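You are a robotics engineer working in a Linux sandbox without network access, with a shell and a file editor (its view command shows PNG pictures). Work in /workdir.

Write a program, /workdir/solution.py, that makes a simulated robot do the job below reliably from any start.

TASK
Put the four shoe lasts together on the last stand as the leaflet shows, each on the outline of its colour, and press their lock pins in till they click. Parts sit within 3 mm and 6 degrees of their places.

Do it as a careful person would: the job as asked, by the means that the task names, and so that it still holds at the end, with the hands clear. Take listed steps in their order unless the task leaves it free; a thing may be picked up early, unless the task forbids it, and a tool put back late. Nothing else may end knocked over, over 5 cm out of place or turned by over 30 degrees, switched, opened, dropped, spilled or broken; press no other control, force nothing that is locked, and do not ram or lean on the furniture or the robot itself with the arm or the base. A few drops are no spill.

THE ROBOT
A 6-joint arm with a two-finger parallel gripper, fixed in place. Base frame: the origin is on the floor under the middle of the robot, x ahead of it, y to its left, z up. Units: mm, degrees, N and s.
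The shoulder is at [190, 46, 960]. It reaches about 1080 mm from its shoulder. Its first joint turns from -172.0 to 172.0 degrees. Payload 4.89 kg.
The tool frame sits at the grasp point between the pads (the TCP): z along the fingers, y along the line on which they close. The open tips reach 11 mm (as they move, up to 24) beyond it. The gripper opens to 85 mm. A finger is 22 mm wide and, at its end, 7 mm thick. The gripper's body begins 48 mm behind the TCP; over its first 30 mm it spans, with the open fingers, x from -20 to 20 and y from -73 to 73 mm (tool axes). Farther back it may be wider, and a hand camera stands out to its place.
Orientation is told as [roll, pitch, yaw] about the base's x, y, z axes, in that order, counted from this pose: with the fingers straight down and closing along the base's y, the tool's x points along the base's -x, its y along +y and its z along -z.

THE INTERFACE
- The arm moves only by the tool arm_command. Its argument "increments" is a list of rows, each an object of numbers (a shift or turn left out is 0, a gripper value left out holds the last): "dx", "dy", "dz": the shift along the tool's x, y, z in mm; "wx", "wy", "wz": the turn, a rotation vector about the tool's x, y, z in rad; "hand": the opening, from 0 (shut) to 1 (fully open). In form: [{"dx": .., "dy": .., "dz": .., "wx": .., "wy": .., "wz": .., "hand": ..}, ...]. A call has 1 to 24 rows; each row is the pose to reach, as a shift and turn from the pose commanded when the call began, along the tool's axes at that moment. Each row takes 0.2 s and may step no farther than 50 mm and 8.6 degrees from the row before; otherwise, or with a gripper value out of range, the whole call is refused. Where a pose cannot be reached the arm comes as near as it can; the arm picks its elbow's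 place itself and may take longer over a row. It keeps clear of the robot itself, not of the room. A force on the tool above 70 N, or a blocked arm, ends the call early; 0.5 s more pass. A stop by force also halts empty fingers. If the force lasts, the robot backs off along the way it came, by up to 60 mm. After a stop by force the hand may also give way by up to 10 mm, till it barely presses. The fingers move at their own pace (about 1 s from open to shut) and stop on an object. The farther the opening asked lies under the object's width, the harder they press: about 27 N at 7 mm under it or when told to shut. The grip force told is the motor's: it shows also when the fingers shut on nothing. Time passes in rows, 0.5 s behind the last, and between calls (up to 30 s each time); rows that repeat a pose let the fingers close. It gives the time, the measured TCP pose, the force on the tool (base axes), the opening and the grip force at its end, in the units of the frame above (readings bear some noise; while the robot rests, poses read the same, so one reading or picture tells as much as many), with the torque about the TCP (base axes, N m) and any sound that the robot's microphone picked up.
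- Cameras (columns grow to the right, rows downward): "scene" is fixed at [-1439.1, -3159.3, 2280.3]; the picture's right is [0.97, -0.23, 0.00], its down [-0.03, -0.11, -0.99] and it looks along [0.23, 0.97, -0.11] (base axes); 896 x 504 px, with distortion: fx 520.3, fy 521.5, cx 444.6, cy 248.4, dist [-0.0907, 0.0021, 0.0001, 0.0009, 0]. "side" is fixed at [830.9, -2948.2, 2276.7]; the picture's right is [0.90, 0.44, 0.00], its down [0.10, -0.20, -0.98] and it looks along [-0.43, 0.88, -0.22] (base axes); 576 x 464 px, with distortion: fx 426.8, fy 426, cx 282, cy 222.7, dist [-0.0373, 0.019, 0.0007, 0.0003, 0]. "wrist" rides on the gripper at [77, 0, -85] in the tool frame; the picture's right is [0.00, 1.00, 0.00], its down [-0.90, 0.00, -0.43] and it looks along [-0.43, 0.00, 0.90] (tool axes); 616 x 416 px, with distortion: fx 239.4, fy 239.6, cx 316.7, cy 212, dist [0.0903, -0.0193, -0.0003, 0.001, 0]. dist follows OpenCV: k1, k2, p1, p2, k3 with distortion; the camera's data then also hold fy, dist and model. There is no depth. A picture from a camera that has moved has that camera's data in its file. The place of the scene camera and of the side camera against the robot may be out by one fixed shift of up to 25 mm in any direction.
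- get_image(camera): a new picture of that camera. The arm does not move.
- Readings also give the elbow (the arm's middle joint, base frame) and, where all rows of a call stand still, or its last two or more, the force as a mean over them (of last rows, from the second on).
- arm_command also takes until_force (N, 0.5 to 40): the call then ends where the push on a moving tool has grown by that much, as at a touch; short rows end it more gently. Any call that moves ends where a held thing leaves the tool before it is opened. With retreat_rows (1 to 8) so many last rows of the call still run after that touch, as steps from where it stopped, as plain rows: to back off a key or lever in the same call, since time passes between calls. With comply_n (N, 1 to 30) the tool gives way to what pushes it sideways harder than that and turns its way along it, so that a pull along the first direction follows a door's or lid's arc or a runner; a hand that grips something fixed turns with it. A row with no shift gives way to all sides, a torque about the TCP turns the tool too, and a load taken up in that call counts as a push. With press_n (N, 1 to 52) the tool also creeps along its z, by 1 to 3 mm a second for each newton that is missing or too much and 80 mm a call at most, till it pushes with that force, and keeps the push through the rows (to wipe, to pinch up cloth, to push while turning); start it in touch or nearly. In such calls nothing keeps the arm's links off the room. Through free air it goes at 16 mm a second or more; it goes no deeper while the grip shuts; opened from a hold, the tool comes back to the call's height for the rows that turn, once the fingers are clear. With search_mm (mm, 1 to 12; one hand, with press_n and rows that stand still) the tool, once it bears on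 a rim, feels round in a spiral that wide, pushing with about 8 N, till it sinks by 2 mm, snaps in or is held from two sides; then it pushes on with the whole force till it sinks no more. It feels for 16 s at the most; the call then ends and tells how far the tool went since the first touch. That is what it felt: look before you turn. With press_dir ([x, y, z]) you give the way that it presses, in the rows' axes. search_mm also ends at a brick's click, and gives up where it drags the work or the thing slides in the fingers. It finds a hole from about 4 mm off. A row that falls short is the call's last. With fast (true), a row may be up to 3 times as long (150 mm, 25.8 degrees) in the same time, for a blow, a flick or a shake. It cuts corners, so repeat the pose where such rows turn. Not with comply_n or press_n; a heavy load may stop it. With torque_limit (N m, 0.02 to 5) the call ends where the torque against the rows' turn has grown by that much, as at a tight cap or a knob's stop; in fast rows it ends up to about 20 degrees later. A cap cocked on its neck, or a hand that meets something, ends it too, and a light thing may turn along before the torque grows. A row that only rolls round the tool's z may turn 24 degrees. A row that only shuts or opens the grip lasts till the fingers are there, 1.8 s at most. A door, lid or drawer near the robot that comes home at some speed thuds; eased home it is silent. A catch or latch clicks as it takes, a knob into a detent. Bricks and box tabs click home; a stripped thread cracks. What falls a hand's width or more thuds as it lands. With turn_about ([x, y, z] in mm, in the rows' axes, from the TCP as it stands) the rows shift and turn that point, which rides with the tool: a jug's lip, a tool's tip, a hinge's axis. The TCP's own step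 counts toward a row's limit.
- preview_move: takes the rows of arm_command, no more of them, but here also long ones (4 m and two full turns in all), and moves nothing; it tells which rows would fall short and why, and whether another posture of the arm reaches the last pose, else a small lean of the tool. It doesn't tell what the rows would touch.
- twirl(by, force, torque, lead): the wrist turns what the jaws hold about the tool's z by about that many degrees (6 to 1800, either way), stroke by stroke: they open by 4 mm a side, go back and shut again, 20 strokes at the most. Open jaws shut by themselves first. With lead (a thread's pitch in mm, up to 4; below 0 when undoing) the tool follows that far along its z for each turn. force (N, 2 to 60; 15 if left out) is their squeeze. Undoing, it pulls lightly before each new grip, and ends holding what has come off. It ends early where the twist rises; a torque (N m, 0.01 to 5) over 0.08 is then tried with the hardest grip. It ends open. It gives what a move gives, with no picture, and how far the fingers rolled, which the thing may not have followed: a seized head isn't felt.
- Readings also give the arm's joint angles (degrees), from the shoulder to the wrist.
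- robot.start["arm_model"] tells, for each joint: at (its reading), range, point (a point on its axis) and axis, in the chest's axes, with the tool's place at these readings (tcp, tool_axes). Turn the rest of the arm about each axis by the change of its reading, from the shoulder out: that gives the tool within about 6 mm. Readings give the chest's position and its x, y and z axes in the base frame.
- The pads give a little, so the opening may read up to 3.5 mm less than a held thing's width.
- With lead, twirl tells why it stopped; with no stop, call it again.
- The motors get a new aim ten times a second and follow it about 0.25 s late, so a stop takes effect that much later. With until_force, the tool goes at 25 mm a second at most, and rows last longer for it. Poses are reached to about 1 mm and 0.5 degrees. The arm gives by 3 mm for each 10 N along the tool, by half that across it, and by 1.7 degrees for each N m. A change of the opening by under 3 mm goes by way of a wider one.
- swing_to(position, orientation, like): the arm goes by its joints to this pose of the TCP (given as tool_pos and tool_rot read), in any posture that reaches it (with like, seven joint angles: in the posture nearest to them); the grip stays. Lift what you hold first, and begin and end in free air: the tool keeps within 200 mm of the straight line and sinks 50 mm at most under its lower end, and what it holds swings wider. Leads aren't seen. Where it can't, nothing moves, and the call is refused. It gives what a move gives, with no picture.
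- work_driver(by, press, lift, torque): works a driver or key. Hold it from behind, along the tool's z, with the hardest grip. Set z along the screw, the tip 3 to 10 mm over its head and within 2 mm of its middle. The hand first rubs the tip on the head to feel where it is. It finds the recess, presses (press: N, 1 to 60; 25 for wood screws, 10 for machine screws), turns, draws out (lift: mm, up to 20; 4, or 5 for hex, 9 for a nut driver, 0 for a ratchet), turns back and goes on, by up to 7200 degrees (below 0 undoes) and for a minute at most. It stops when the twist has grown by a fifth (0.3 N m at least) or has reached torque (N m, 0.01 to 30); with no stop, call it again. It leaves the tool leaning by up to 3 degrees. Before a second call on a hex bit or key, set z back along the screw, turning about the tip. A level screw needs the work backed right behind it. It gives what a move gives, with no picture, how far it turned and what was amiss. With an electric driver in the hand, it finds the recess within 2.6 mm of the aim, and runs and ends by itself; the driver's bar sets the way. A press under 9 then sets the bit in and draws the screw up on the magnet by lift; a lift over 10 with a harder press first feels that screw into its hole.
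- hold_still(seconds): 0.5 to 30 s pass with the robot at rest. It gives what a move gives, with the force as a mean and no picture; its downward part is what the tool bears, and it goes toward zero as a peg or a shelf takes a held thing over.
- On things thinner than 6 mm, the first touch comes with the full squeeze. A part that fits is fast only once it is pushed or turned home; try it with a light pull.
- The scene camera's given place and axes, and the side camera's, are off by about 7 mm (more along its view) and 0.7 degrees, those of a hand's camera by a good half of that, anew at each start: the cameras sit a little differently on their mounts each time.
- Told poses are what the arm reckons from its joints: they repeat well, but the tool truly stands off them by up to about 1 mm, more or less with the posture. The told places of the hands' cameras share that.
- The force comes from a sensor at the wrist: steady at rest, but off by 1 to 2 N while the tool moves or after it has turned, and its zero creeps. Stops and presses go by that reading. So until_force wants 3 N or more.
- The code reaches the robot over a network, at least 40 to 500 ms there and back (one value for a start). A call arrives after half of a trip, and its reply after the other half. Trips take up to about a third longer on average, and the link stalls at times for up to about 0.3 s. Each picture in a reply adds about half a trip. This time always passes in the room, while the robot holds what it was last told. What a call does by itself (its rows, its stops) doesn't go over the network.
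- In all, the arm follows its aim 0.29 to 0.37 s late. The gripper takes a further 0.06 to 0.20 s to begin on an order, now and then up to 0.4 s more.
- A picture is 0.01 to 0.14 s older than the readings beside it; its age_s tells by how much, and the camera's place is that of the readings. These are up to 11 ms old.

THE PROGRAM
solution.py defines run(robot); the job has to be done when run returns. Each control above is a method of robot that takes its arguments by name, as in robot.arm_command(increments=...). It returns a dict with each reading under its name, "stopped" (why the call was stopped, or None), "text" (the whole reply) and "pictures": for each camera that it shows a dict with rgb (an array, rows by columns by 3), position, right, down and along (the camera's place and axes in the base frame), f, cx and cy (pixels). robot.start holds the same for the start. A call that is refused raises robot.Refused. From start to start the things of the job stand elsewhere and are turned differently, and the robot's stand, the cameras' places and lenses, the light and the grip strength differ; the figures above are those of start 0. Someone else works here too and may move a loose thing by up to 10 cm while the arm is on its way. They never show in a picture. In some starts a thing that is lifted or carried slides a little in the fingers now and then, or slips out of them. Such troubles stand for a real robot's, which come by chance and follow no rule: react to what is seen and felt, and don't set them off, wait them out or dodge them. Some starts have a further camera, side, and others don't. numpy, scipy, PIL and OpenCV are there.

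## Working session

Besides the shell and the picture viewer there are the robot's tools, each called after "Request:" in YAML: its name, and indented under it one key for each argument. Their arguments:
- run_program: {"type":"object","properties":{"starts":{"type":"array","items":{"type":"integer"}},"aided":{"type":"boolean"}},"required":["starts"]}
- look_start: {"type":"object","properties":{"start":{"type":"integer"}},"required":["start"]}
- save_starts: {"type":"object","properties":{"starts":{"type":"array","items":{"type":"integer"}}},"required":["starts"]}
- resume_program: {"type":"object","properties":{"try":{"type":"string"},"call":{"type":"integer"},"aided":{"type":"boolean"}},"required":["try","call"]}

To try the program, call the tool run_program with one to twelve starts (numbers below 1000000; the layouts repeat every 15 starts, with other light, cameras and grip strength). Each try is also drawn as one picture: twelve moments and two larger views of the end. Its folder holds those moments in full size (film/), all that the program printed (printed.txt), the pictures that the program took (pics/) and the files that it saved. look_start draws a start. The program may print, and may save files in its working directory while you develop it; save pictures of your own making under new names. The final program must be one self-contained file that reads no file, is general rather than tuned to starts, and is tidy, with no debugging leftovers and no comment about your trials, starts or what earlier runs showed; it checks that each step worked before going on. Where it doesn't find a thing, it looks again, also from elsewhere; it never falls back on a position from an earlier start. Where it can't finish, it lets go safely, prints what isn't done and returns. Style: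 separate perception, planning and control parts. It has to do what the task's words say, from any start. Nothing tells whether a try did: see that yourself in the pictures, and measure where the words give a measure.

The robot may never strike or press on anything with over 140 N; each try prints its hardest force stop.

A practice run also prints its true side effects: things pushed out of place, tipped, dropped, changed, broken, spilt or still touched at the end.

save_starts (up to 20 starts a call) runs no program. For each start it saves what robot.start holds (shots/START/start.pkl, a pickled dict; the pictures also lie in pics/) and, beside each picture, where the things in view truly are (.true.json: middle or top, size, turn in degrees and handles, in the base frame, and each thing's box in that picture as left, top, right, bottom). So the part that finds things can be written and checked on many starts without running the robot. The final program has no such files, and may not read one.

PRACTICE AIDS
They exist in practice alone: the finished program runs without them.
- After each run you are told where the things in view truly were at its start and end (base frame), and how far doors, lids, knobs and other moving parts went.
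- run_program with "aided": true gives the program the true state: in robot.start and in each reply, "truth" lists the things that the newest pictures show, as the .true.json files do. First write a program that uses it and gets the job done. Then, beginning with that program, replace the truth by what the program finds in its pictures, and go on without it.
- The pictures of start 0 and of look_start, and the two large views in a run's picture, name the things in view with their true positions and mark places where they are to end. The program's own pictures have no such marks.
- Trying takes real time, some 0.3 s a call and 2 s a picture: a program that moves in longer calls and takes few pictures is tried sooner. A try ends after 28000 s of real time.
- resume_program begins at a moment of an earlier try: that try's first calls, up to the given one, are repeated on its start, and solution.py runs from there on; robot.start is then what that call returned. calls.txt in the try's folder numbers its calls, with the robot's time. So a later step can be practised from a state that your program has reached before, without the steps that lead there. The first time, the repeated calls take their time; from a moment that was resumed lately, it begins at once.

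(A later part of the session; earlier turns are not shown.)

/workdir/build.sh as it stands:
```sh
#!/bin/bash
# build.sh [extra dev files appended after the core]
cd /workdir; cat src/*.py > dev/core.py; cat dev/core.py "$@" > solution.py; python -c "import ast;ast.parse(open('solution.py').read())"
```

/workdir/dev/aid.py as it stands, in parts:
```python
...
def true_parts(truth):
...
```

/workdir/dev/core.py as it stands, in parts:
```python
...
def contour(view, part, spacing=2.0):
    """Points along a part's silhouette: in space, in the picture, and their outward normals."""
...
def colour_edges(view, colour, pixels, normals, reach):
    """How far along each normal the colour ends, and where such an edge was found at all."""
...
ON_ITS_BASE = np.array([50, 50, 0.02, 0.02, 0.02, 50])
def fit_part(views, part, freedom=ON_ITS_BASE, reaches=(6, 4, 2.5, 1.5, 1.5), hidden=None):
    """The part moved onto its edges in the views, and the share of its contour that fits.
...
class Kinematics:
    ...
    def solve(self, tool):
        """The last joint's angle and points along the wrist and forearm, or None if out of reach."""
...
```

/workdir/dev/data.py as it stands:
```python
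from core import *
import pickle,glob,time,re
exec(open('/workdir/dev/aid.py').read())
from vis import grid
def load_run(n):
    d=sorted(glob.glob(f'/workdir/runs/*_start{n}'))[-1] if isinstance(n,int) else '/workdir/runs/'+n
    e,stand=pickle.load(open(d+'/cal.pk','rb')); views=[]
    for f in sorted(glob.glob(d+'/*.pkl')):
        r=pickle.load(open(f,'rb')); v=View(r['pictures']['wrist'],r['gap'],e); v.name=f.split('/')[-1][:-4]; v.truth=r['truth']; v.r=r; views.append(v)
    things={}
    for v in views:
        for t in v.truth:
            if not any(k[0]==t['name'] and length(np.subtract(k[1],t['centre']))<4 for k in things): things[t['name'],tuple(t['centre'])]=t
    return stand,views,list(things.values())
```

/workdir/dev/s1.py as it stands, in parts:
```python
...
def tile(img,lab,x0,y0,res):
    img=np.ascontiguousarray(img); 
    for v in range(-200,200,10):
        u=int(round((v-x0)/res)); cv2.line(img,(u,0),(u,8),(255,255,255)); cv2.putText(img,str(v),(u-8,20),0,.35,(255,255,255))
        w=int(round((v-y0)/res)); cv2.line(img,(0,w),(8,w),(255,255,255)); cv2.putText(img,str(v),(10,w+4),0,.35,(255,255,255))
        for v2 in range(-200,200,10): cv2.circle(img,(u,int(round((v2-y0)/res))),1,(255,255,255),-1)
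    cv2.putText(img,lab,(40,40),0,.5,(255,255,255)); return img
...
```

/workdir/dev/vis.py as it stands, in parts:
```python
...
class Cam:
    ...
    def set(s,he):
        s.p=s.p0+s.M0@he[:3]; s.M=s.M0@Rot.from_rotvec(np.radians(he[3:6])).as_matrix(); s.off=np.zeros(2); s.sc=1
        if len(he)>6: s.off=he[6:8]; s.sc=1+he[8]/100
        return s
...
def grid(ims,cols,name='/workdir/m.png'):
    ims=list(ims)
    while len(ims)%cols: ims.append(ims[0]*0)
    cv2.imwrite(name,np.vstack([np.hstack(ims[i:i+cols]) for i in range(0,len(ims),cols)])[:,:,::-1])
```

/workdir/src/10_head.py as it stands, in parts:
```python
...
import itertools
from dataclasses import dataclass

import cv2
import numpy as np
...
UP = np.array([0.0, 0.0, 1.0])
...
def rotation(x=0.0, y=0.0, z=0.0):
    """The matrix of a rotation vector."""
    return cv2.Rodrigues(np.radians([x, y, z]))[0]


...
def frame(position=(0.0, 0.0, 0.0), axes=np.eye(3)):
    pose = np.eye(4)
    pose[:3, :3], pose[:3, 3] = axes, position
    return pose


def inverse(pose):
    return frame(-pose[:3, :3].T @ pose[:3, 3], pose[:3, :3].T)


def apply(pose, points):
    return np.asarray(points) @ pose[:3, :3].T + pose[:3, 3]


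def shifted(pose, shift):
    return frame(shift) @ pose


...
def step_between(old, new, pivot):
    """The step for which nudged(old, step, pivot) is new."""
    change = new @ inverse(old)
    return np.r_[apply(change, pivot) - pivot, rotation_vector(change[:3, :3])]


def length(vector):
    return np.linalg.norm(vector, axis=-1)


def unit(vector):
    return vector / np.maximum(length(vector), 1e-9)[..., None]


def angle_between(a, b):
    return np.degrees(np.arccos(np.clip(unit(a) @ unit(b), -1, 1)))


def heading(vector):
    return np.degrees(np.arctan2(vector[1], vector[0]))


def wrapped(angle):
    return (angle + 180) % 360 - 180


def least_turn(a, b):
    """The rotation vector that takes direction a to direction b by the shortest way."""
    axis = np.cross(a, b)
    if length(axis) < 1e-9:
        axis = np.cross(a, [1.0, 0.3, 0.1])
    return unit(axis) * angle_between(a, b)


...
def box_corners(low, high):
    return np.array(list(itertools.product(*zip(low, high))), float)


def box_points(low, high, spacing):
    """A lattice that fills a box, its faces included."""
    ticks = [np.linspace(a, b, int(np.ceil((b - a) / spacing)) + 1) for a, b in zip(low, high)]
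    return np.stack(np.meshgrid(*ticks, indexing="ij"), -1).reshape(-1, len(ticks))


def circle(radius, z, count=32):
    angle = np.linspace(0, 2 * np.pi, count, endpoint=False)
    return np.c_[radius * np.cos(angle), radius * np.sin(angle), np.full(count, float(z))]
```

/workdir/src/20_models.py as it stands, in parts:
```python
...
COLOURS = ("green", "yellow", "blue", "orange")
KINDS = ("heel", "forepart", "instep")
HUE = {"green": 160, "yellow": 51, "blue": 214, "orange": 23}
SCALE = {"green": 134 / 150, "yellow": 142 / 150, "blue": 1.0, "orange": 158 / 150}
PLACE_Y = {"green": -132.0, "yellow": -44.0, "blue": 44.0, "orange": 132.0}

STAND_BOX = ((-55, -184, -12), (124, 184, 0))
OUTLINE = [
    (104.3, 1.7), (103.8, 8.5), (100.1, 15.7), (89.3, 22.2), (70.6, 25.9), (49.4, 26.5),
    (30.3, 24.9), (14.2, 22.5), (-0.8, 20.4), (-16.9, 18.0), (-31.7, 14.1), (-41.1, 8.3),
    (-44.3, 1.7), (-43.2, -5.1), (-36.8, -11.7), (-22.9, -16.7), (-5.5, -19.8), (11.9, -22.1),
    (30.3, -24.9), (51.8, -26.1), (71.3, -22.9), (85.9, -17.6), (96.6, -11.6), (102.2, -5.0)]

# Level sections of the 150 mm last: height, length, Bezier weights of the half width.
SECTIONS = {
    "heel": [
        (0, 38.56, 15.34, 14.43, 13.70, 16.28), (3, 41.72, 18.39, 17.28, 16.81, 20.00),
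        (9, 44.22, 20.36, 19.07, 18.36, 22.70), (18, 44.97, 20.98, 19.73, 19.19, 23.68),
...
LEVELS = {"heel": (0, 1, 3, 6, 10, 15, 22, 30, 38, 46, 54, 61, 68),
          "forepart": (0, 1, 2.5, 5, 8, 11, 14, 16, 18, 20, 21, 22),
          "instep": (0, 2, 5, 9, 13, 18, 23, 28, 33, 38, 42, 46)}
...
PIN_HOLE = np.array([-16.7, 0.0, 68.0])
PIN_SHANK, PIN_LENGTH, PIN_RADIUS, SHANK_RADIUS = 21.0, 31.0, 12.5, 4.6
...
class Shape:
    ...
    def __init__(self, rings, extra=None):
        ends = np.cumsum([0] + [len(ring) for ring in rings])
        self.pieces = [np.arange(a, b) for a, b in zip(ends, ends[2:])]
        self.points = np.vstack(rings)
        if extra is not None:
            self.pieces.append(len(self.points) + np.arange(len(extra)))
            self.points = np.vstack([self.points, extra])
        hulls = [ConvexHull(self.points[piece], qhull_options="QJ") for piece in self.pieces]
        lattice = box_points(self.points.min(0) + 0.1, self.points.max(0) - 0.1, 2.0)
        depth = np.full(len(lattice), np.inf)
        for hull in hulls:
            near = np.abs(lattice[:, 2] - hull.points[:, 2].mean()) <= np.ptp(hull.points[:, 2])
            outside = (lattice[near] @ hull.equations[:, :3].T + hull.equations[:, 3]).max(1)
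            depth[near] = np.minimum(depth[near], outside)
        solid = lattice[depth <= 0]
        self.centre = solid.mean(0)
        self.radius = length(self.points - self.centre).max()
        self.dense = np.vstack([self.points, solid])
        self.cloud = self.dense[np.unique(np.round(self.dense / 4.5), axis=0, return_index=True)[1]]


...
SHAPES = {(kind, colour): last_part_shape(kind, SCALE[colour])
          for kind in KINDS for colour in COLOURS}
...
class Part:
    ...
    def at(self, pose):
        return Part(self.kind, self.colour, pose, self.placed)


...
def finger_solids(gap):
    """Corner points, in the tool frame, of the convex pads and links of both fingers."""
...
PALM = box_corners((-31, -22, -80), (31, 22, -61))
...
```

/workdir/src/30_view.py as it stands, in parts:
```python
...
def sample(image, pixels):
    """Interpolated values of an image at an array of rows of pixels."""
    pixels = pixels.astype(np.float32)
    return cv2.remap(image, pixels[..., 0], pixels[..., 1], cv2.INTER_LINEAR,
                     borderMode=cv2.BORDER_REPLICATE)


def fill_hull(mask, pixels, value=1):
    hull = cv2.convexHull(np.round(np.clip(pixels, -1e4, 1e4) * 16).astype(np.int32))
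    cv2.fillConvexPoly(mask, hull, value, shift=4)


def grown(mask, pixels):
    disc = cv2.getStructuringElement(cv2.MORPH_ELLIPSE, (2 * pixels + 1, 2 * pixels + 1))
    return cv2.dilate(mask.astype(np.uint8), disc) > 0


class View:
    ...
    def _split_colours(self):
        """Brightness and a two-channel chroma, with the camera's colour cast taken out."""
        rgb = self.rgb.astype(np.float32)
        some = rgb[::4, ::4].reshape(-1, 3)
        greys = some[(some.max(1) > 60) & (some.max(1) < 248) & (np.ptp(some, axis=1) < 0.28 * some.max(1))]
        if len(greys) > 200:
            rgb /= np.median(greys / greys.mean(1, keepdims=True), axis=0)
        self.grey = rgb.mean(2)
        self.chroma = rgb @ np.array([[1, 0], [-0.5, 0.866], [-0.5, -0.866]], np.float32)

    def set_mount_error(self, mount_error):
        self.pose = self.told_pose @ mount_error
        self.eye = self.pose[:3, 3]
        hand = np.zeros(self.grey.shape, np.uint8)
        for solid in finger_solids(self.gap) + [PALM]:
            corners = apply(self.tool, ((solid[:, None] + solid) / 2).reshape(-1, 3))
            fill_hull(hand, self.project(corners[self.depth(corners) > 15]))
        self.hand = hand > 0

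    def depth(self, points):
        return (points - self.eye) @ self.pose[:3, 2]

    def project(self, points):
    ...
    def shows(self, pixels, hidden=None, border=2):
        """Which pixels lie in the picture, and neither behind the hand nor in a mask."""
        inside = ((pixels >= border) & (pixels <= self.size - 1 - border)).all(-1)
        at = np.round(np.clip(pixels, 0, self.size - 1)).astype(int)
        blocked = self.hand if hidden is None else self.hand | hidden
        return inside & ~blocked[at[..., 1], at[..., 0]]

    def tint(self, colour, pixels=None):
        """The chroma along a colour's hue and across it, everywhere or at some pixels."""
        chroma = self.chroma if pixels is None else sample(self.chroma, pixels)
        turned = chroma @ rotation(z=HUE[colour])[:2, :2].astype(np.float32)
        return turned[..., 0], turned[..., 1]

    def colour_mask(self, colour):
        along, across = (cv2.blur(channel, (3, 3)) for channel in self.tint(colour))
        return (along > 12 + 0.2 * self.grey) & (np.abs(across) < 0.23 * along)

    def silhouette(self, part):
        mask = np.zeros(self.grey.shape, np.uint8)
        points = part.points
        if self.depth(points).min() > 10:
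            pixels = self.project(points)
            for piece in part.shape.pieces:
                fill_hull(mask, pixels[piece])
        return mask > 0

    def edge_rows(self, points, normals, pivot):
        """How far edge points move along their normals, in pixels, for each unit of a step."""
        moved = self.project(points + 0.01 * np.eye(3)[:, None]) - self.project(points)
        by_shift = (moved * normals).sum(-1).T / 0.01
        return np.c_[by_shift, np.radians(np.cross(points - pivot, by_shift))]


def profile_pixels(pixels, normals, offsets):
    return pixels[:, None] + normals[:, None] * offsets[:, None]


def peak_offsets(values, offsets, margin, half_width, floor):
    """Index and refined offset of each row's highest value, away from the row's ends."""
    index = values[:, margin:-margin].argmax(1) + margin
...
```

View /workdir/m.png

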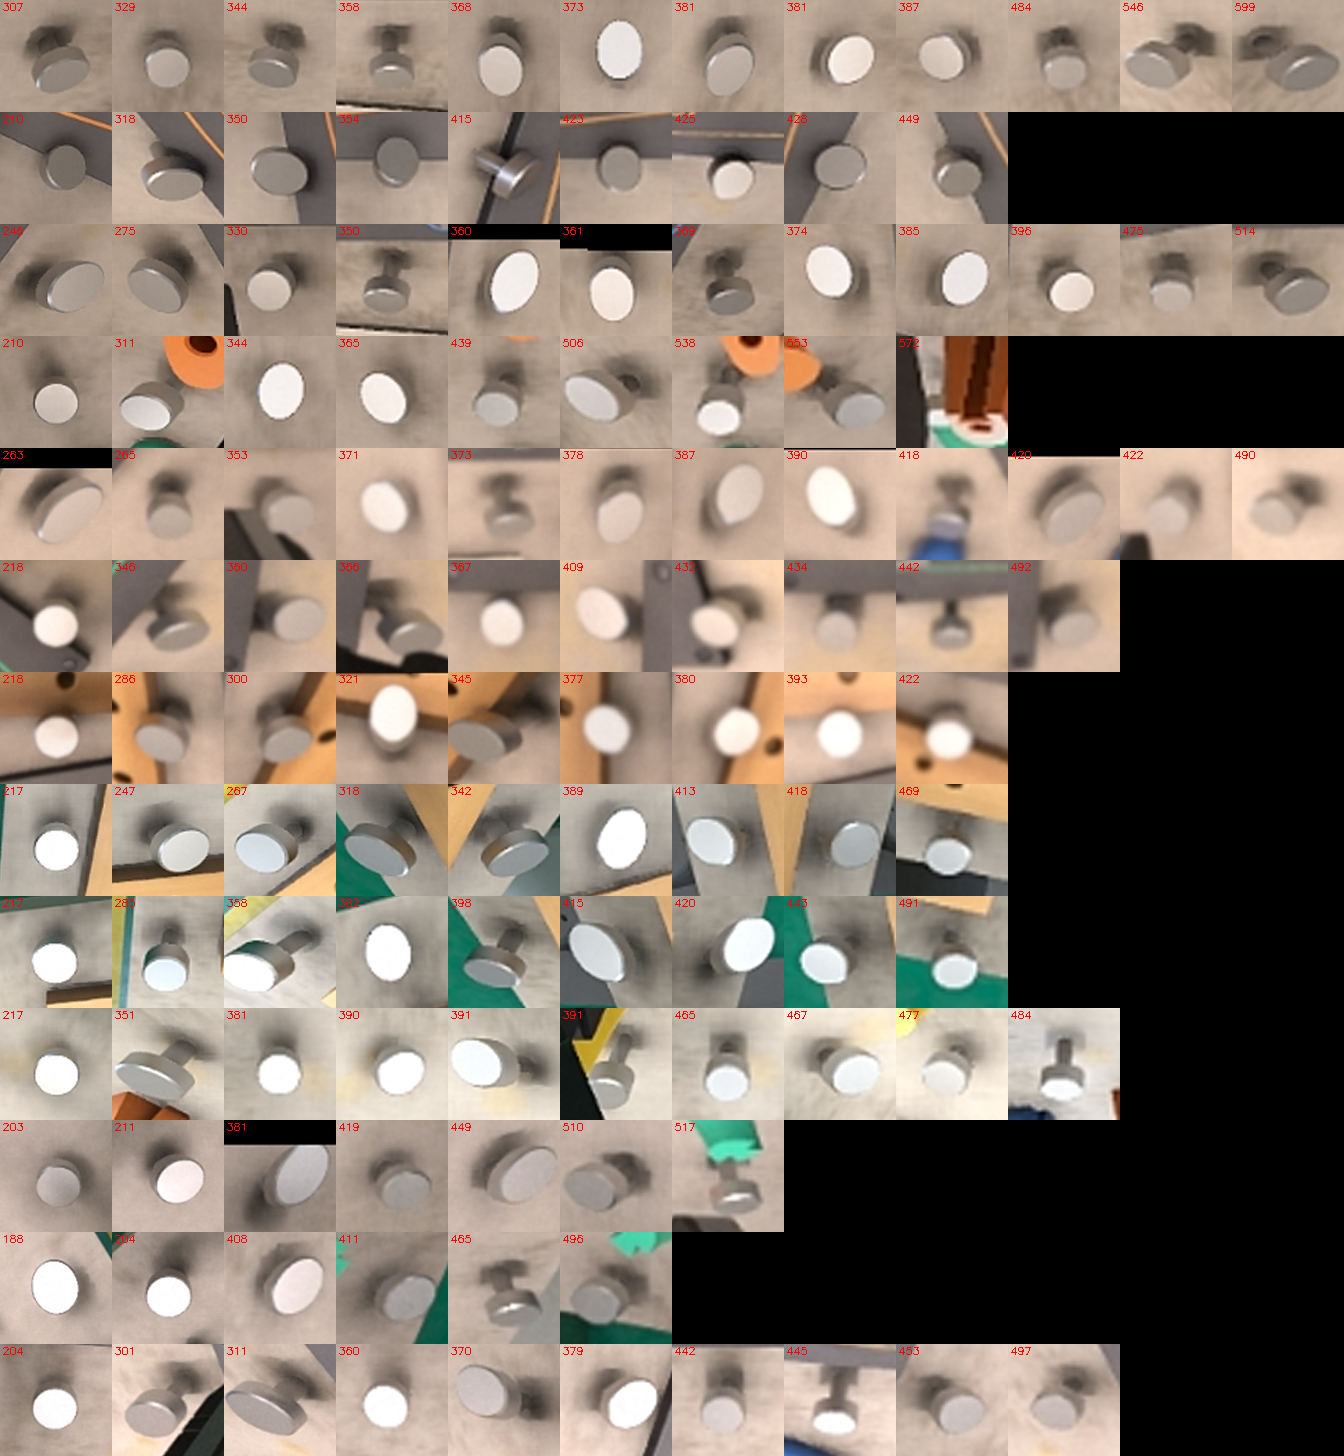

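```bash
cd /workdir && python - <<'E'
s=open('src/10_head.py').read()
s=s.replace("from dataclasses import dataclass\n","from dataclasses import dataclass\nfrom functools import cached_property, lru_cache\n")
s=s.rstrip('\n')+'''


def sphere_directions(count):
    """Unit vectors spread evenly over all directions."""
    z = np.linspace(1 - 1 / count, 1 / count - 1, count)
    angle = np.pi * (3 - np.sqrt(5)) * np.arange(count)
    return np.c_[np.sqrt(1 - z * z) * np.cos(angle), np.sqrt(1 - z * z) * np.sin(angle), z]


def within(points, box, margin=0.0):
    """Which points lie over a box's ground plan."""
    flat = np.asarray(points)[..., :2]
    return ((flat >= np.array(box[0][:2]) - margin) & (flat <= np.array(box[1][:2]) + margin)).all(-1)


'''
open('src/10_head.py','w').write(s)

s=open('src/20_models.py').read()
s=s.replace('''HUE = {"green": 160, "yellow": 51, "blue": 214, "orange": 23}
''','''HUE = {"green": 165, "yellow": 53, "blue": 216, "orange": 25, "wood": 33}
HUE_SPREAD = {"green": 20, "yellow": 15, "blue": 16, "orange": 13, "wood": 12}
''')
s=s.replace('''STAND_BOX = ((-55, -184, -12), (124, 184, 0))
''','''STAND_BOX = ((-55, -184, -12), (124, 184, 0))
# The stand is bolted to the bench. Walls run behind the bench and along its green end;
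# beyond the orange end of this stretch lies other work.
BENCH_BOX = ((-432, -622, -60), (270, 600, -12))
BLOCK_BOX = ((-20, -110, 0), (20, 110, 18))
LEAFLET = np.array([(x, y, z) for x, z in ((98, 0), (-44, 266), (-98, 0)) for y in (-211, 211)], float)
LEAFLET_PAGE = frame((96.5, 0, 2), rotation(y=62) @ rotation(z=90))
LEAFLET_PICTURES = [[(58, 101), (195, 101), (195, 34), (58, 34)],
                    [(-92, 66), (-59, 102), (44, 65), (15, 33)],
                    [(-192, 204), (-172, 227), (-102, 202), (-120, 181)]]
''')
s=s.replace('''        self.cloud = self.dense[np.unique(np.round(self.dense / 4.5), axis=0, return_index=True)[1]]
''','''        self.hull = self.points[ConvexHull(self.points).vertices]

    def settled(self, up):
        """The direction in the shape that points up once it has toppled to rest from this one."""
        for _ in range(150):
            ring = circle(0.03, 1.0, 16) @ rotation(*least_turn(UP, up)).T
            options = np.vstack([up, unit(ring)])
            lowest = ((self.centre - self.hull) @ options.T).max(0).argmin()
            if lowest == 0:
                break
            up = options[lowest]
        return up

    @cached_property
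    def fallen_ways(self):
        """The upward directions in which it can rest, other than standing."""
        ways = [UP]
        for start in sphere_directions(60):
            up = self.settled(start)
            if min(angle_between(up, way) for way in ways) > 15:
                ways.append(up)
        return ways[1:]
''')
s=s.rstrip('\n')+'''


class Scene:
    """What is known of the bench: the stand, the leaflet, the pin block and the parts."""

    def __init__(self, stand):
        self.stand, self.leaflet, self.block, self.parts = stand, None, None, []

    def local(self, points):
        return apply(inverse(self.stand), points)

    def ground(self, point):
        """The height of the bench, the stand or the pin block under a point."""
        local = self.local(point)
        height = STAND_BOX[1][2] if within(local, STAND_BOX) else BENCH_BOX[1][2]
        if self.block is not None and within(apply(inverse(self.block), point), BLOCK_BOX):
            height += BLOCK_BOX[1][2]
        return apply(self.stand, (*local[:2], height))[2]

    def place(self, kind, colour):
        """The pose in which a part of this colour's last belongs."""
        offset = {"instep": UP * LEVELS["forepart"][-1], "pin": PIN_HOLE - UP * PIN_SHANK}
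        return self.stand @ frame(offset.get(kind, 0) + np.array([0, PLACE_Y[colour], 0]))

    def part(self, kind, colour):
        return next((part for part in self.parts if (part.kind, part.colour) == (kind, colour)), None)

    @property
    def pins(self):
        return [part for part in self.parts if part.kind == "pin"]

    def others(self, *parts):
        return [part for part in self.parts if part not in parts]


'''
open('src/20_models.py','w').write(s)

s=open('src/30_view.py').read()
s=s.lstrip('\n')
s=s.replace("< 0.28 * some.max(1))]","< 0.4 * some.max(1))]").replace("(some.max(1) > 60)","(some.max(1) > 70)")
i=s.index("    def colour_mask"); j=s.index("    def edge_rows")
s=s[:i]+'''    def colour_mask(self, colour):
        along, across = (cv2.blur(channel, (3, 3)) for channel in self.tint(colour))
        strong = (0.13 * self.grey < along) & (along < 0.68 * self.grey) if colour == "wood" \\
            else along > 10 + 0.22 * self.grey
        return strong & (np.abs(across) < np.tan(np.radians(HUE_SPREAD[colour])) * along)

    def cover(self, corners):
        """The pixels that the convex hull of some points covers."""
        mask = np.zeros(self.grey.shape, np.uint8)
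        points = np.linspace(corners[:, None], corners[None], 12).reshape(-1, 3)
        points = points[self.depth(points) > 15]
        if len(points) > 2:
            fill_hull(mask, self.project(points))
        return mask > 0

    def silhouette(self, *parts):
        mask = np.zeros(self.grey.shape, np.uint8)
        for part in parts:
            points = part.points
            if self.depth(points).min() > 10:
                pixels = self.project(points)
                for piece in part.shape.pieces:
                    fill_hull(mask, pixels[piece])
        return mask > 0

'''+s[j:]
i=s.index("        hand = np.zeros"); j=s.index("    def depth")
s=s[:i]+'''        solids = finger_solids(self.gap) + [PALM]
        self.hand = np.any([self.cover(apply(self.tool, solid)) for solid in solids], axis=0)

'''+s[j:]
s=s.replace('''        points = np.linspace(corners[:, None], corners[None], 12).reshape(-1, 3)
''','''        points = np.linspace(corners[:, None], corners[None], 2 + 100 // len(corners)).reshape(-1, 3)
''')
s=s.replace('''    def tint(self''','''    def sees(self, points, hidden=None, border=2):
        return self.shows(self.project(points), hidden, border) & (self.depth(points) > 30)

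    def tint(self''')
open('src/30_view.py','w').write(s)
E
cat > src/38_bench.py <<'E'
# ======================================================================================
# Perception: the leaflet and the pin block
# ======================================================================================

def bench_lattice(scene, height, spacing):
    """Rows of points over the whole bench, at this height above it."""
    xs, ys = (np.arange(BENCH_BOX[0][k], BENCH_BOX[1][k] + 25, spacing) for k in (0, 1))
    return apply(scene.stand, np.stack(np.broadcast_arrays(xs[:, None], ys, BENCH_BOX[1][2] + height), -1))


def agreement(views, masks, hidden, lattice):
    """For each point, the share of the views that see it in which it falls on the mask."""
    votes, count = np.zeros(lattice.shape[:2]), np.zeros(lattice.shape[:2])
    for view, mask, blocked in zip(views, masks, hidden):
        pixels = view.project(lattice)
        weight = view.shows(pixels, blocked) * (view.depth(lattice) > 30) * steepness(view, lattice)
        votes += weight * sample(mask.astype(np.float32), pixels)
        count += weight
    return votes / np.maximum(count, 0.05)


def steepness(view, points):
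    """A weight that is 1 for points seen from straight above and 0 from 60 degrees on."""
    return np.maximum(2 * unit(view.eye - points)[..., 2] - 1, 0)


def leaflet_template():
    """Points on the leaflet's dark pictures, weighted against points on the paper round them."""
    dark = np.zeros((300, 420), np.uint8)
    cv2.fillPoly(dark, [np.array(picture) + (210, 0) for picture in LEAFLET_PICTURES], 1)
    groups = [np.argwhere(mask[::14, ::14]) * 14 for mask in (dark > 0, grown(dark, 17) & ~grown(dark, 2))]
    row, column = np.vstack(groups).T
    weights = np.concatenate([np.full(len(group), sign / len(group)) for group, sign in zip(groups, (1, -1))])
    return apply(LEAFLET_PAGE, np.c_[column - 210, row, 0 * row]), weights


def find_leaflet(views, scene):
    """The leaflet's pose behind the stand, or None."""
    points, weights = leaflet_template()
    darkness = []
    for view in views:
        dimmest = view.rgb.min(2)
        darkness.append(cv2.blur((dimmest < 0.5 * np.percentile(dimmest, 85)).astype(np.float32), (5, 5)))
    best, score = np.array([-250.0, 0.0, 0.0]), 0.0
    for span, step in (((120, 300, 30), 12.0), ((12, 12, 6), 3.0), ((3, 3, 1.5), 1.0)):
        places = box_points(best[:2] - span[:2], best[:2] + span[:2], step)
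        places = np.c_[places, np.full(len(places), BENCH_BOX[1][2])]
        for yaw in np.arange(best[2] - span[2], best[2] + span[2] + 0.1, step / 2):
            spots = apply(scene.stand, places[:, None] + points @ rotation(z=yaw).T)
            scores = 0
            for view, dark in zip(views, darkness):
                pixels = view.project(spots)
                scores = scores + (sample(dark, pixels) * view.shows(pixels)) @ weights / len(views)
            if scores.max() > score:
                best, score = np.r_[places[scores.argmax(), :2], yaw], scores.max()
    if score < 0.45:
        return None
    return scene.stand @ frame((*best[:2], BENCH_BOX[1][2]), rotation(z=best[2]))


def find_block(views, scene):
    """The wooden pin block's pose, or None."""
    lattice = bench_lattice(scene, BLOCK_BOX[1][2], 3.0)
    share = agreement(views, [view.colour_mask("wood") for view in views], [None] * len(views), lattice)
    wood = ndimage.binary_opening(ndimage.binary_fill_holes(share > 0.6), iterations=3)
    labels, count = ndimage.label(wood)
    for label in range(1, count + 1):
        points = lattice[labels == label]
        middle, sides, angle = cv2.minAreaRect(points[:, :2].astype(np.float32))
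        if abs(max(sides) - 220) < 25 and abs(min(sides) - 40) < 15:
            foot = points[:, 2].mean() - BLOCK_BOX[1][2]
            return frame((*middle, foot), rotation(z=angle + 90 * (sides[0] > sides[1])))
    return None


def clutter(view, scene):
    """Pixels whose colours mislead: the leaflet and all that lies beyond the bench."""
    low, high = BENCH_BOX
    bench = box_corners((low[0] - 60, low[1] - 60, high[2]), (high[0] - 3, high[1] + 40, high[2]))
    mask = ~view.cover(apply(scene.stand, bench))
    return mask if scene.leaflet is None else mask | view.cover(apply(scene.leaflet, LEAFLET))


E
cat > src/42_search.py <<'E'

ANY_WAY = np.full(6, 50.0)


def screening(view, part, others):
    """Pixels where other parts stand before this one, or behind it in a like colour."""
    def matters(other):
        alike = part.colour and other.colour and abs(HUE[part.colour] - HUE[other.colour]) < 55
        return alike or length(other.centre - view.eye) < length(part.centre - view.eye)

    return grown(view.silhouette(*[other for other in others if matters(other)]), 1)


def best_views(views, point, count):
    """The nearest views of a point, each from a side of its own."""
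    chosen = []
    for view in sorted(views, key=lambda view: length(view.eye - point) * (2 - steepness(view, point))):
        fresh = all(angle_between(view.eye - point, other.eye - point) > 12 for other in chosen)
        if fresh and steepness(view, point) > 0 and view.sees(point + circle(25, 8, 6)).all():
            chosen.append(view)
    return chosen[:count]


class Patch:
    """A blot of colour cut out of a view, to hold silhouettes against."""

    def __init__(self, view, mask, unknown, point):
        pixels = view.project(point + box_corners((-70, -70, -20), (70, 70, 70)))
        low, high = (np.clip(edge, 0, view.size).astype(int) for edge in (pixels.min(0), pixels.max(0)))
        window = np.s_[low[1]:high[1], low[0]:high[0]]
        labels, _ = ndimage.label(mask[window])
        touched = labels[view.cover(point + circle(8, 0, 8))[window]]
        self.view, self.corner = view, low
        self.known = (~unknown[window] & ~view.hand[window]).astype(np.uint8)
        self.blot = np.isin(labels, touched[touched > 0]) * self.known

    def compare(self, part):
        """How well a part's silhouette overlaps the blot, and its offset from it in pixels."""
        drawn = np.zeros_like(self.blot)
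        pixels = self.view.project(part.points) - self.corner
        for piece in part.shape.pieces:
            fill_hull(drawn, pixels[piece])
        drawn &= self.known
        seen, model = cv2.moments(self.blot), cv2.moments(drawn)
        if min(seen["m00"], model["m00"]) == 0:
            return 0.0, np.zeros(2)
        offset = [seen[key] / seen["m00"] - model[key] / model["m00"] for key in ("m10", "m01")]
        return np.count_nonzero(drawn & self.blot) / np.count_nonzero(drawn | self.blot), np.array(offset)


def centred_on(patches, part, freedom):
    """The part shifted onto the blots."""
    rows = np.vstack([patch.view.edge_rows(np.tile(part.centre, (2, 1)), np.eye(2), part.centre)[:, :3]
                      for patch in patches])
    offsets = np.concatenate([patch.compare(part)[1] for patch in patches])
    shift = np.linalg.solve(rows.T @ rows + np.diag(10 / freedom[:3] ** 2), rows.T @ offsets)
    return part.at(shifted(part.pose, shift))


def overlap(patches, part):
    return np.average([patch.compare(part)[0] for patch in patches],
                      weights=[np.sqrt(patch.blot.sum()) for patch in patches])


def resting(kind, colour, axes, point, ground):
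    """A part turned so, with its centre over a point and its lowest corner on the ground."""
    shape = SHAPES[kind, colour]
    position = np.r_[(point - axes @ shape.centre)[:2], ground - (shape.hull @ axes[2]).min()]
    return Part(kind, colour, frame(position, axes))


def identify(patches, point, colour, kinds, scene):
    """The part that explains some blots, or None: standing, else fallen, else leaning anyhow."""
    views, best, best_score = [patch.view for patch in patches], None, 0.0
    stages = ((lambda shape: [UP], 20, ON_ITS_BASE, 0.0),
              (lambda shape: shape.fallen_ways, 24, np.array([50, 50, 0.5, 4, 4, 50]), 0.04),
              (lambda shape: sphere_directions(36), 36, ANY_WAY, 0.08))
    for ways, yaw_step, freedom, doubt in stages[:2 + (len(patches) > 1)]:
        guesses = [resting(kind, colour, rotation(z=yaw) @ rotation(*least_turn(up, UP)), point, scene.ground(point))
                   for kind in kinds for up in ways(SHAPES[kind, colour]) for yaw in range(0, 360, yaw_step)]
        guesses = [centred_on(patches, guess, freedom) for guess in guesses]
        guesses = sorted(guesses, key=lambda guess: -overlap(patches, guess))[:30]
        guesses = sorted([centred_on(patches, guess, freedom) for guess in guesses],
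                         key=lambda guess: -overlap(patches, guess))
        for guess in guesses[:8] + [best] * (best is not None):
            hidden = [screening(view, guess, scene.parts) for view in views]
            part, share = fit_part(views, guess, freedom, (8, 6, 4, 4, 2.5, 1.5, 1.5), hidden)
            score = share * min(overlap(patches, part) / 0.85, 1) - doubt
            if score > best_score:
                best, best_score = part, score
        if best_score > 0.84 - doubt:
            break
    return best if best_score > 0.55 else None


def find_coloured_parts(views, scene, colour):
    """Adds to the scene those parts of a colour that it lacks and that the views show."""
    masks, unknown = [], []
    for view in views:
        blocked = clutter(view, scene) | grown(view.silhouette(*scene.parts), 2)
        if scene.block is not None and colour in ("orange", "yellow"):
            blocked |= grown(view.cover(apply(scene.block, box_corners(*BLOCK_BOX))), 3) & view.colour_mask("wood")
        line_width = int(np.ceil(2.2 * view.focus[0] / (view.eye[2] - scene.stand[2, 3])))
        solid = grown(~grown(~view.colour_mask(colour) | blocked, line_width), line_width + 1)
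        masks.append(solid & view.colour_mask(colour) & ~blocked)
        unknown.append(blocked)
    lattice = bench_lattice(scene, 16, 3.0)
    share = cv2.blur(agreement(views, masks, unknown, lattice), (5, 5))
    while share.max() > 0.4:
        kinds = [kind for kind in KINDS if scene.part(kind, colour) is None]
        if not kinds:
            break
        labels, _ = ndimage.label(share > 0.7 * share.max())
        blot = labels == labels.flat[share.argmax()]
        point = lattice[blot].mean(0)
        share[grown(blot, 7)] = 0
        patches = [Patch(view, masks[views.index(view)], unknown[views.index(view)], point)
                   for view in best_views(views, point, 4)]
        patches = [patch for patch in patches if patch.blot.sum() > 60][:3]
        part = identify(patches, point, colour, kinds, scene) if patches else None
        if part is not None:
            scene.parts.append(part)
            masks = [mask & ~grown(view.silhouette(part), 2) for view, mask in zip(views, masks)]


E
./build.sh; cd dev; cat > t10.py <<'E'
from data import *
import sys
for k in KINDS: print(k,np.array(SHAPES[k,'blue'].fallen_ways).round(2).tolist())
for n in map(int,sys.argv[1:]):
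    stand,views,things=load_run(n); sc=Scene(stand); T={t['name']:t for t in things}
    t=time.time(); sc.leaflet=find_leaflet([v for v in views if 'leaflet' in v.name][:1],sc); t1=time.time()
    views=[v for v in views if 'pin' not in v.name]
    sc.block=find_block(views,sc); t2=time.time()
    def d(p,name): return None if p is None else (sc.local(p[:3,3])[:2].round() if name not in T else ((p[:2,3]-T[name]['centre'][:2]).round(1),round(wrapped(2*(heading(p[:3,0])-T[name]['yaw']-90))/2,1)))
    for c in COLOURS: find_coloured_parts(views,sc,c)
    t3=time.time(); errs=[]
    for p in true_parts(things):
        if p.kind=='pin': continue
        q=sc.part(p.kind,p.colour)
        if q is None: print('   MISSING',p.kind,p.colour,sc.local(p.centre)); continue
        e=step_between(p.pose,q.pose,p.centre); errs.append((length(e[:3]),length(e[3:])))
        if errs[-1][0]>3 or errs[-1][1]>4: print('   BAD',p.kind,p.colour,e)
    print(n,'leaflet',d(sc.leaflet,'last leaflet'),'block',d(sc.block,'pin block'),'err',np.max(errs,0),'t',np.diff([t,t1,t2,t3]))
E
export OMP_NUM_THREADS=1 OPENBLAS_NUM_THREADS=1; python t10.py 45 46 47 48 49 50 51 52 > a.txt 2>&1 & python t10.py 53 54 55 56 57 58 59 > b.txt 2>&1; wait; cat a.txt; tail -n +4 b.txt
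```

```text
heel [[0.19, -0.98, -0.1], [0.18, 0.98, -0.11], [-1.0, -0.0, 0.0], [0.99, -0.08, -0.15], [-0.0, 0.0, -1.0]]
forepart [[-0.0, 0.0, -1.0], [0.07, -1.0, 0.03], [1.0, -0.01, 0.0]]
instep [[-0.04, -0.97, -0.25], [0.86, 0.51, 0.0], [0.8, -0.6, -0.03], [-0.01, 0.97, -0.23], [1.0, -0.01, -0.0], [-0.51, 0.53, -0.68], [-0.61, -0.01, -0.79], [-0.57, -0.32, -0.76], [-0.38, 0.75, -0.54]]
   BAD instep green [ 0.95 -2.87 -0.14 -0.    0.   -0.3 ]
45 leaflet (array([-0.5,  0. ]), np.float64(-0.7)) block (array([ 4. , -1.1]), np.float64(-0.2)) err [3.02 0.83] t [0.22 0.19 7.57]
46 leaflet [-276.  -79.] block [192.   1.] err [1.56 0.93] t [0.6  0.46 6.99]
   BAD forepart green [-0.52 -0.38  2.29 11.94  1.27 -1.68]
47 leaflet [-288.    5.] block [192.   0.] err [ 2.38 12.13] t [0.32 0.2  8.42]
   BAD forepart green [-0.99 -1.4   1.95  5.34 -5.68 -1.22]
48 leaflet (array([-1.7,  0.2]), np.float64(-1.1)) block (array([ 1.4, -1.7]), np.float64(-0.1)) err [2.6  7.89] t [ 0.22  0.23 10.05]
   BAD forepart blue [ 0.82 -1.02  2.72  6.09 -8.98 -2.41]
   MISSING heel orange [-171.93  253.4    19.03]
49 leaflet (array([-1.2,  2.1]), np.float64(-0.9)) block (array([ 2.8, -0.3]), np.float64(0.1)) err [ 3.02 11.11] t [ 0.2   0.37 22.74]
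   BAD forepart blue [-0.33 -0.5   1.23  4.68 -3.03 -1.39]
50 leaflet (array([-0.8, -2.2]), np.float64(-1.6)) block (array([ 1.8, -0.6]), np.float64(0.0)) err [1.88 5.75] t [0.19 0.2  8.68]
   BAD forepart green [-0.2  -1.3   1.26 11.74  0.33 -0.44]
51 leaflet [-279.   26.] block [192.   1.] err [ 1.82 11.75] t [0.2  0.19 7.31]
   BAD forepart orange [ 0.25  0.71  1.26 -4.51  1.8  -1.23]
52 leaflet (array([-0.5,  0.6]), np.float64(-1.0)) block (array([ 2.5, -0.7]), np.float64(-0.0)) err [1.47 5.01] t [0.19 0.19 9.78]
53 leaflet [-283.  -18.] block [192.   1.] err [0.75 0.72] t [0.29 0.45 8.68]
54 leaflet (array([ 0.9, -1. ]), np.float64(-1.0)) block (array([ 2.5, -0.8]), np.float64(-0.8)) err [2.53 0.92] t [0.25 0.24 7.17]
55 leaflet (array([-2., -2.]), np.float64(-1.6)) block (array([2. , 0.1]), np.float64(-0.1)) err [1.78 3.55] t [ 0.19  0.22 10.87]
56 leaflet (array([-1.5,  1. ]), np.float64(-0.5)) block (array([1.4, 0.8]), np.float64(-0.0)) err [2.81 2.16] t [ 0.26  0.19 28.3 ]
57 leaflet [-239.    4.] block [192.   0.] err [1.54 0.99] t [0.19 0.2  6.34]
58 leaflet (array([-0.2,  0. ]), np.float64(-1.4)) block (array([ 2.8, -0. ]), np.float64(0.1)) err [1.32 0.9 ] t [0.19 0.18 6.35]
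   BAD forepart green [ 0.48  0.18  1.39  6.03  2.44 -0.55]
59 leaflet [-279.   37.] block [192.   1.] err [1.89 6.53] t [0.19 0.2  7.1 ]
```

```bash
cd /workdir && python - <<'E'
s=open('src/20_models.py').read()
i=s.index("        for _ in range(150):"); j=s.index("    @cached_property")
s=s[:i]+'''        for stride in (0.12, 0.03, 0.008):
            while True:
                options = np.vstack([up, unit(circle(stride, 1.0, 72)) @ rotation(*least_turn(UP, up)).T])
                heights = ((self.centre - self.hull) @ options.T).max(0)
                if heights.min() > heights[0] - 1e-3:
                    break
                up = options[heights.argmin()]
        return up

'''+s[j:]
open('src/20_models.py','w').write(s)
E
./build.sh; cd dev; cat > t11.py <<'E'
from data import *
import sys
for k in KINDS: print(k,np.array(SHAPES[k,'blue'].fallen_ways).round(2).tolist())
print(sorted(set(np.array(SHAPES['pin',None].fallen_ways)[:,2].round(2))))
ims=[]
def draw(v,p,hid=None,size=200,R=70):
    px=v.project(p.centre); r=R*240/v.depth(p.centre); g=np.linspace(-r,r,size); k=(size-1)/(2*r)
    im=cv2.remap(v.rgb,(px[0]+g[None]+0*g[:,None]).astype('f4'),(px[1]+g[:,None]+0*g[None]).astype('f4'),cv2.INTER_CUBIC)
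    P,q,nn=contour(v,p); m,good=colour_edges(v,p.colour,q,nn,1.5); sh=v.shows(q+3*nn,hid)&v.shows(q-2*nn,hid)
    for a,mm,gg,s in zip(q,m,good,sh):
        cv2.circle(im,tuple(((a-px+r)*k).round().astype(int).tolist()),1,(0,0,0) if not s else (255,0,255) if not gg else (255,255,255) if abs(mm)<.8 else (255,0,0) if mm>0 else (0,0,255),-1)
    return im
if __name__=='__main__':
  for n in (47,48,49,50,51,56):
    stand,views,things=load_run(n); views=[v for v in views if 'pin' not in v.name]; out=[]
    for p in true_parts(things):
        if p.kind=='pin': continue
        vs=best_views(views,p.centre,3); q,s=fit_part(vs,p); out.append('%s%s %.2f'%(p.colour[0],p.kind[0],s))
        if s<0.78 and len(ims)<54: ims+=[draw(v,q) for v in (vs*3)[:3]]
    print(n,' '.join(sorted(out)))
  grid(ims,9)
E
python t11.py
```

```text
heel [[0.19, -0.98, -0.1], [0.19, 0.98, -0.1], [-1.0, 0.0, 0.0], [-0.0, -0.0, -1.0]]
forepart [[-0.0, 0.0, -1.0]]
instep [[-0.06, -0.96, -0.26], [0.86, 0.52, -0.0], [-0.07, 0.96, -0.27], [1.0, -0.0, 0.0], [-0.61, 0.06, -0.79]]
[np.float64(-1.0), np.float64(0.0), np.float64(0.36), np.float64(0.37)]
47 bf 0.89 bh 0.93 bi 0.95 gf 0.78 gh 0.80 gi 0.81 of 0.88 oh 0.93 oi 0.97 yf 0.92 yh 0.80 yi 0.95
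48 bf 0.84 bh 0.98 bi 0.97 gf 0.80 gh 0.96 gi 0.88 of 0.92 oh 1.00 oi 0.98 yf 0.98 yh 0.99 yi 1.00
49 bf 0.84 bh 0.86 bi 0.88 gf 0.91 gh 0.87 gi 0.92 of 0.92 oh 0.95 oi 0.91 yf 0.97 yh 0.98 yi 0.95
50 bf 0.85 bh 0.91 bi 0.91 gf 0.91 gh 1.00 gi 0.92 of 0.97 oh 0.86 oi 0.96 yf 0.84 yh 0.92 yi 0.90
51 bf 0.95 bh 1.00 bi 0.97 gf 0.75 gh 0.94 gi 0.97 of 0.96 oh 0.99 oi 1.00 yf 0.99 yh 1.00 yi 0.99
56 bf 0.72 bh 0.79 bi 0.95 gf 0.73 gh 0.84 gi 0.92 of 0.95 oh 0.89 oi 0.90 yf 0.99 yh 0.85 yi 0.77
```

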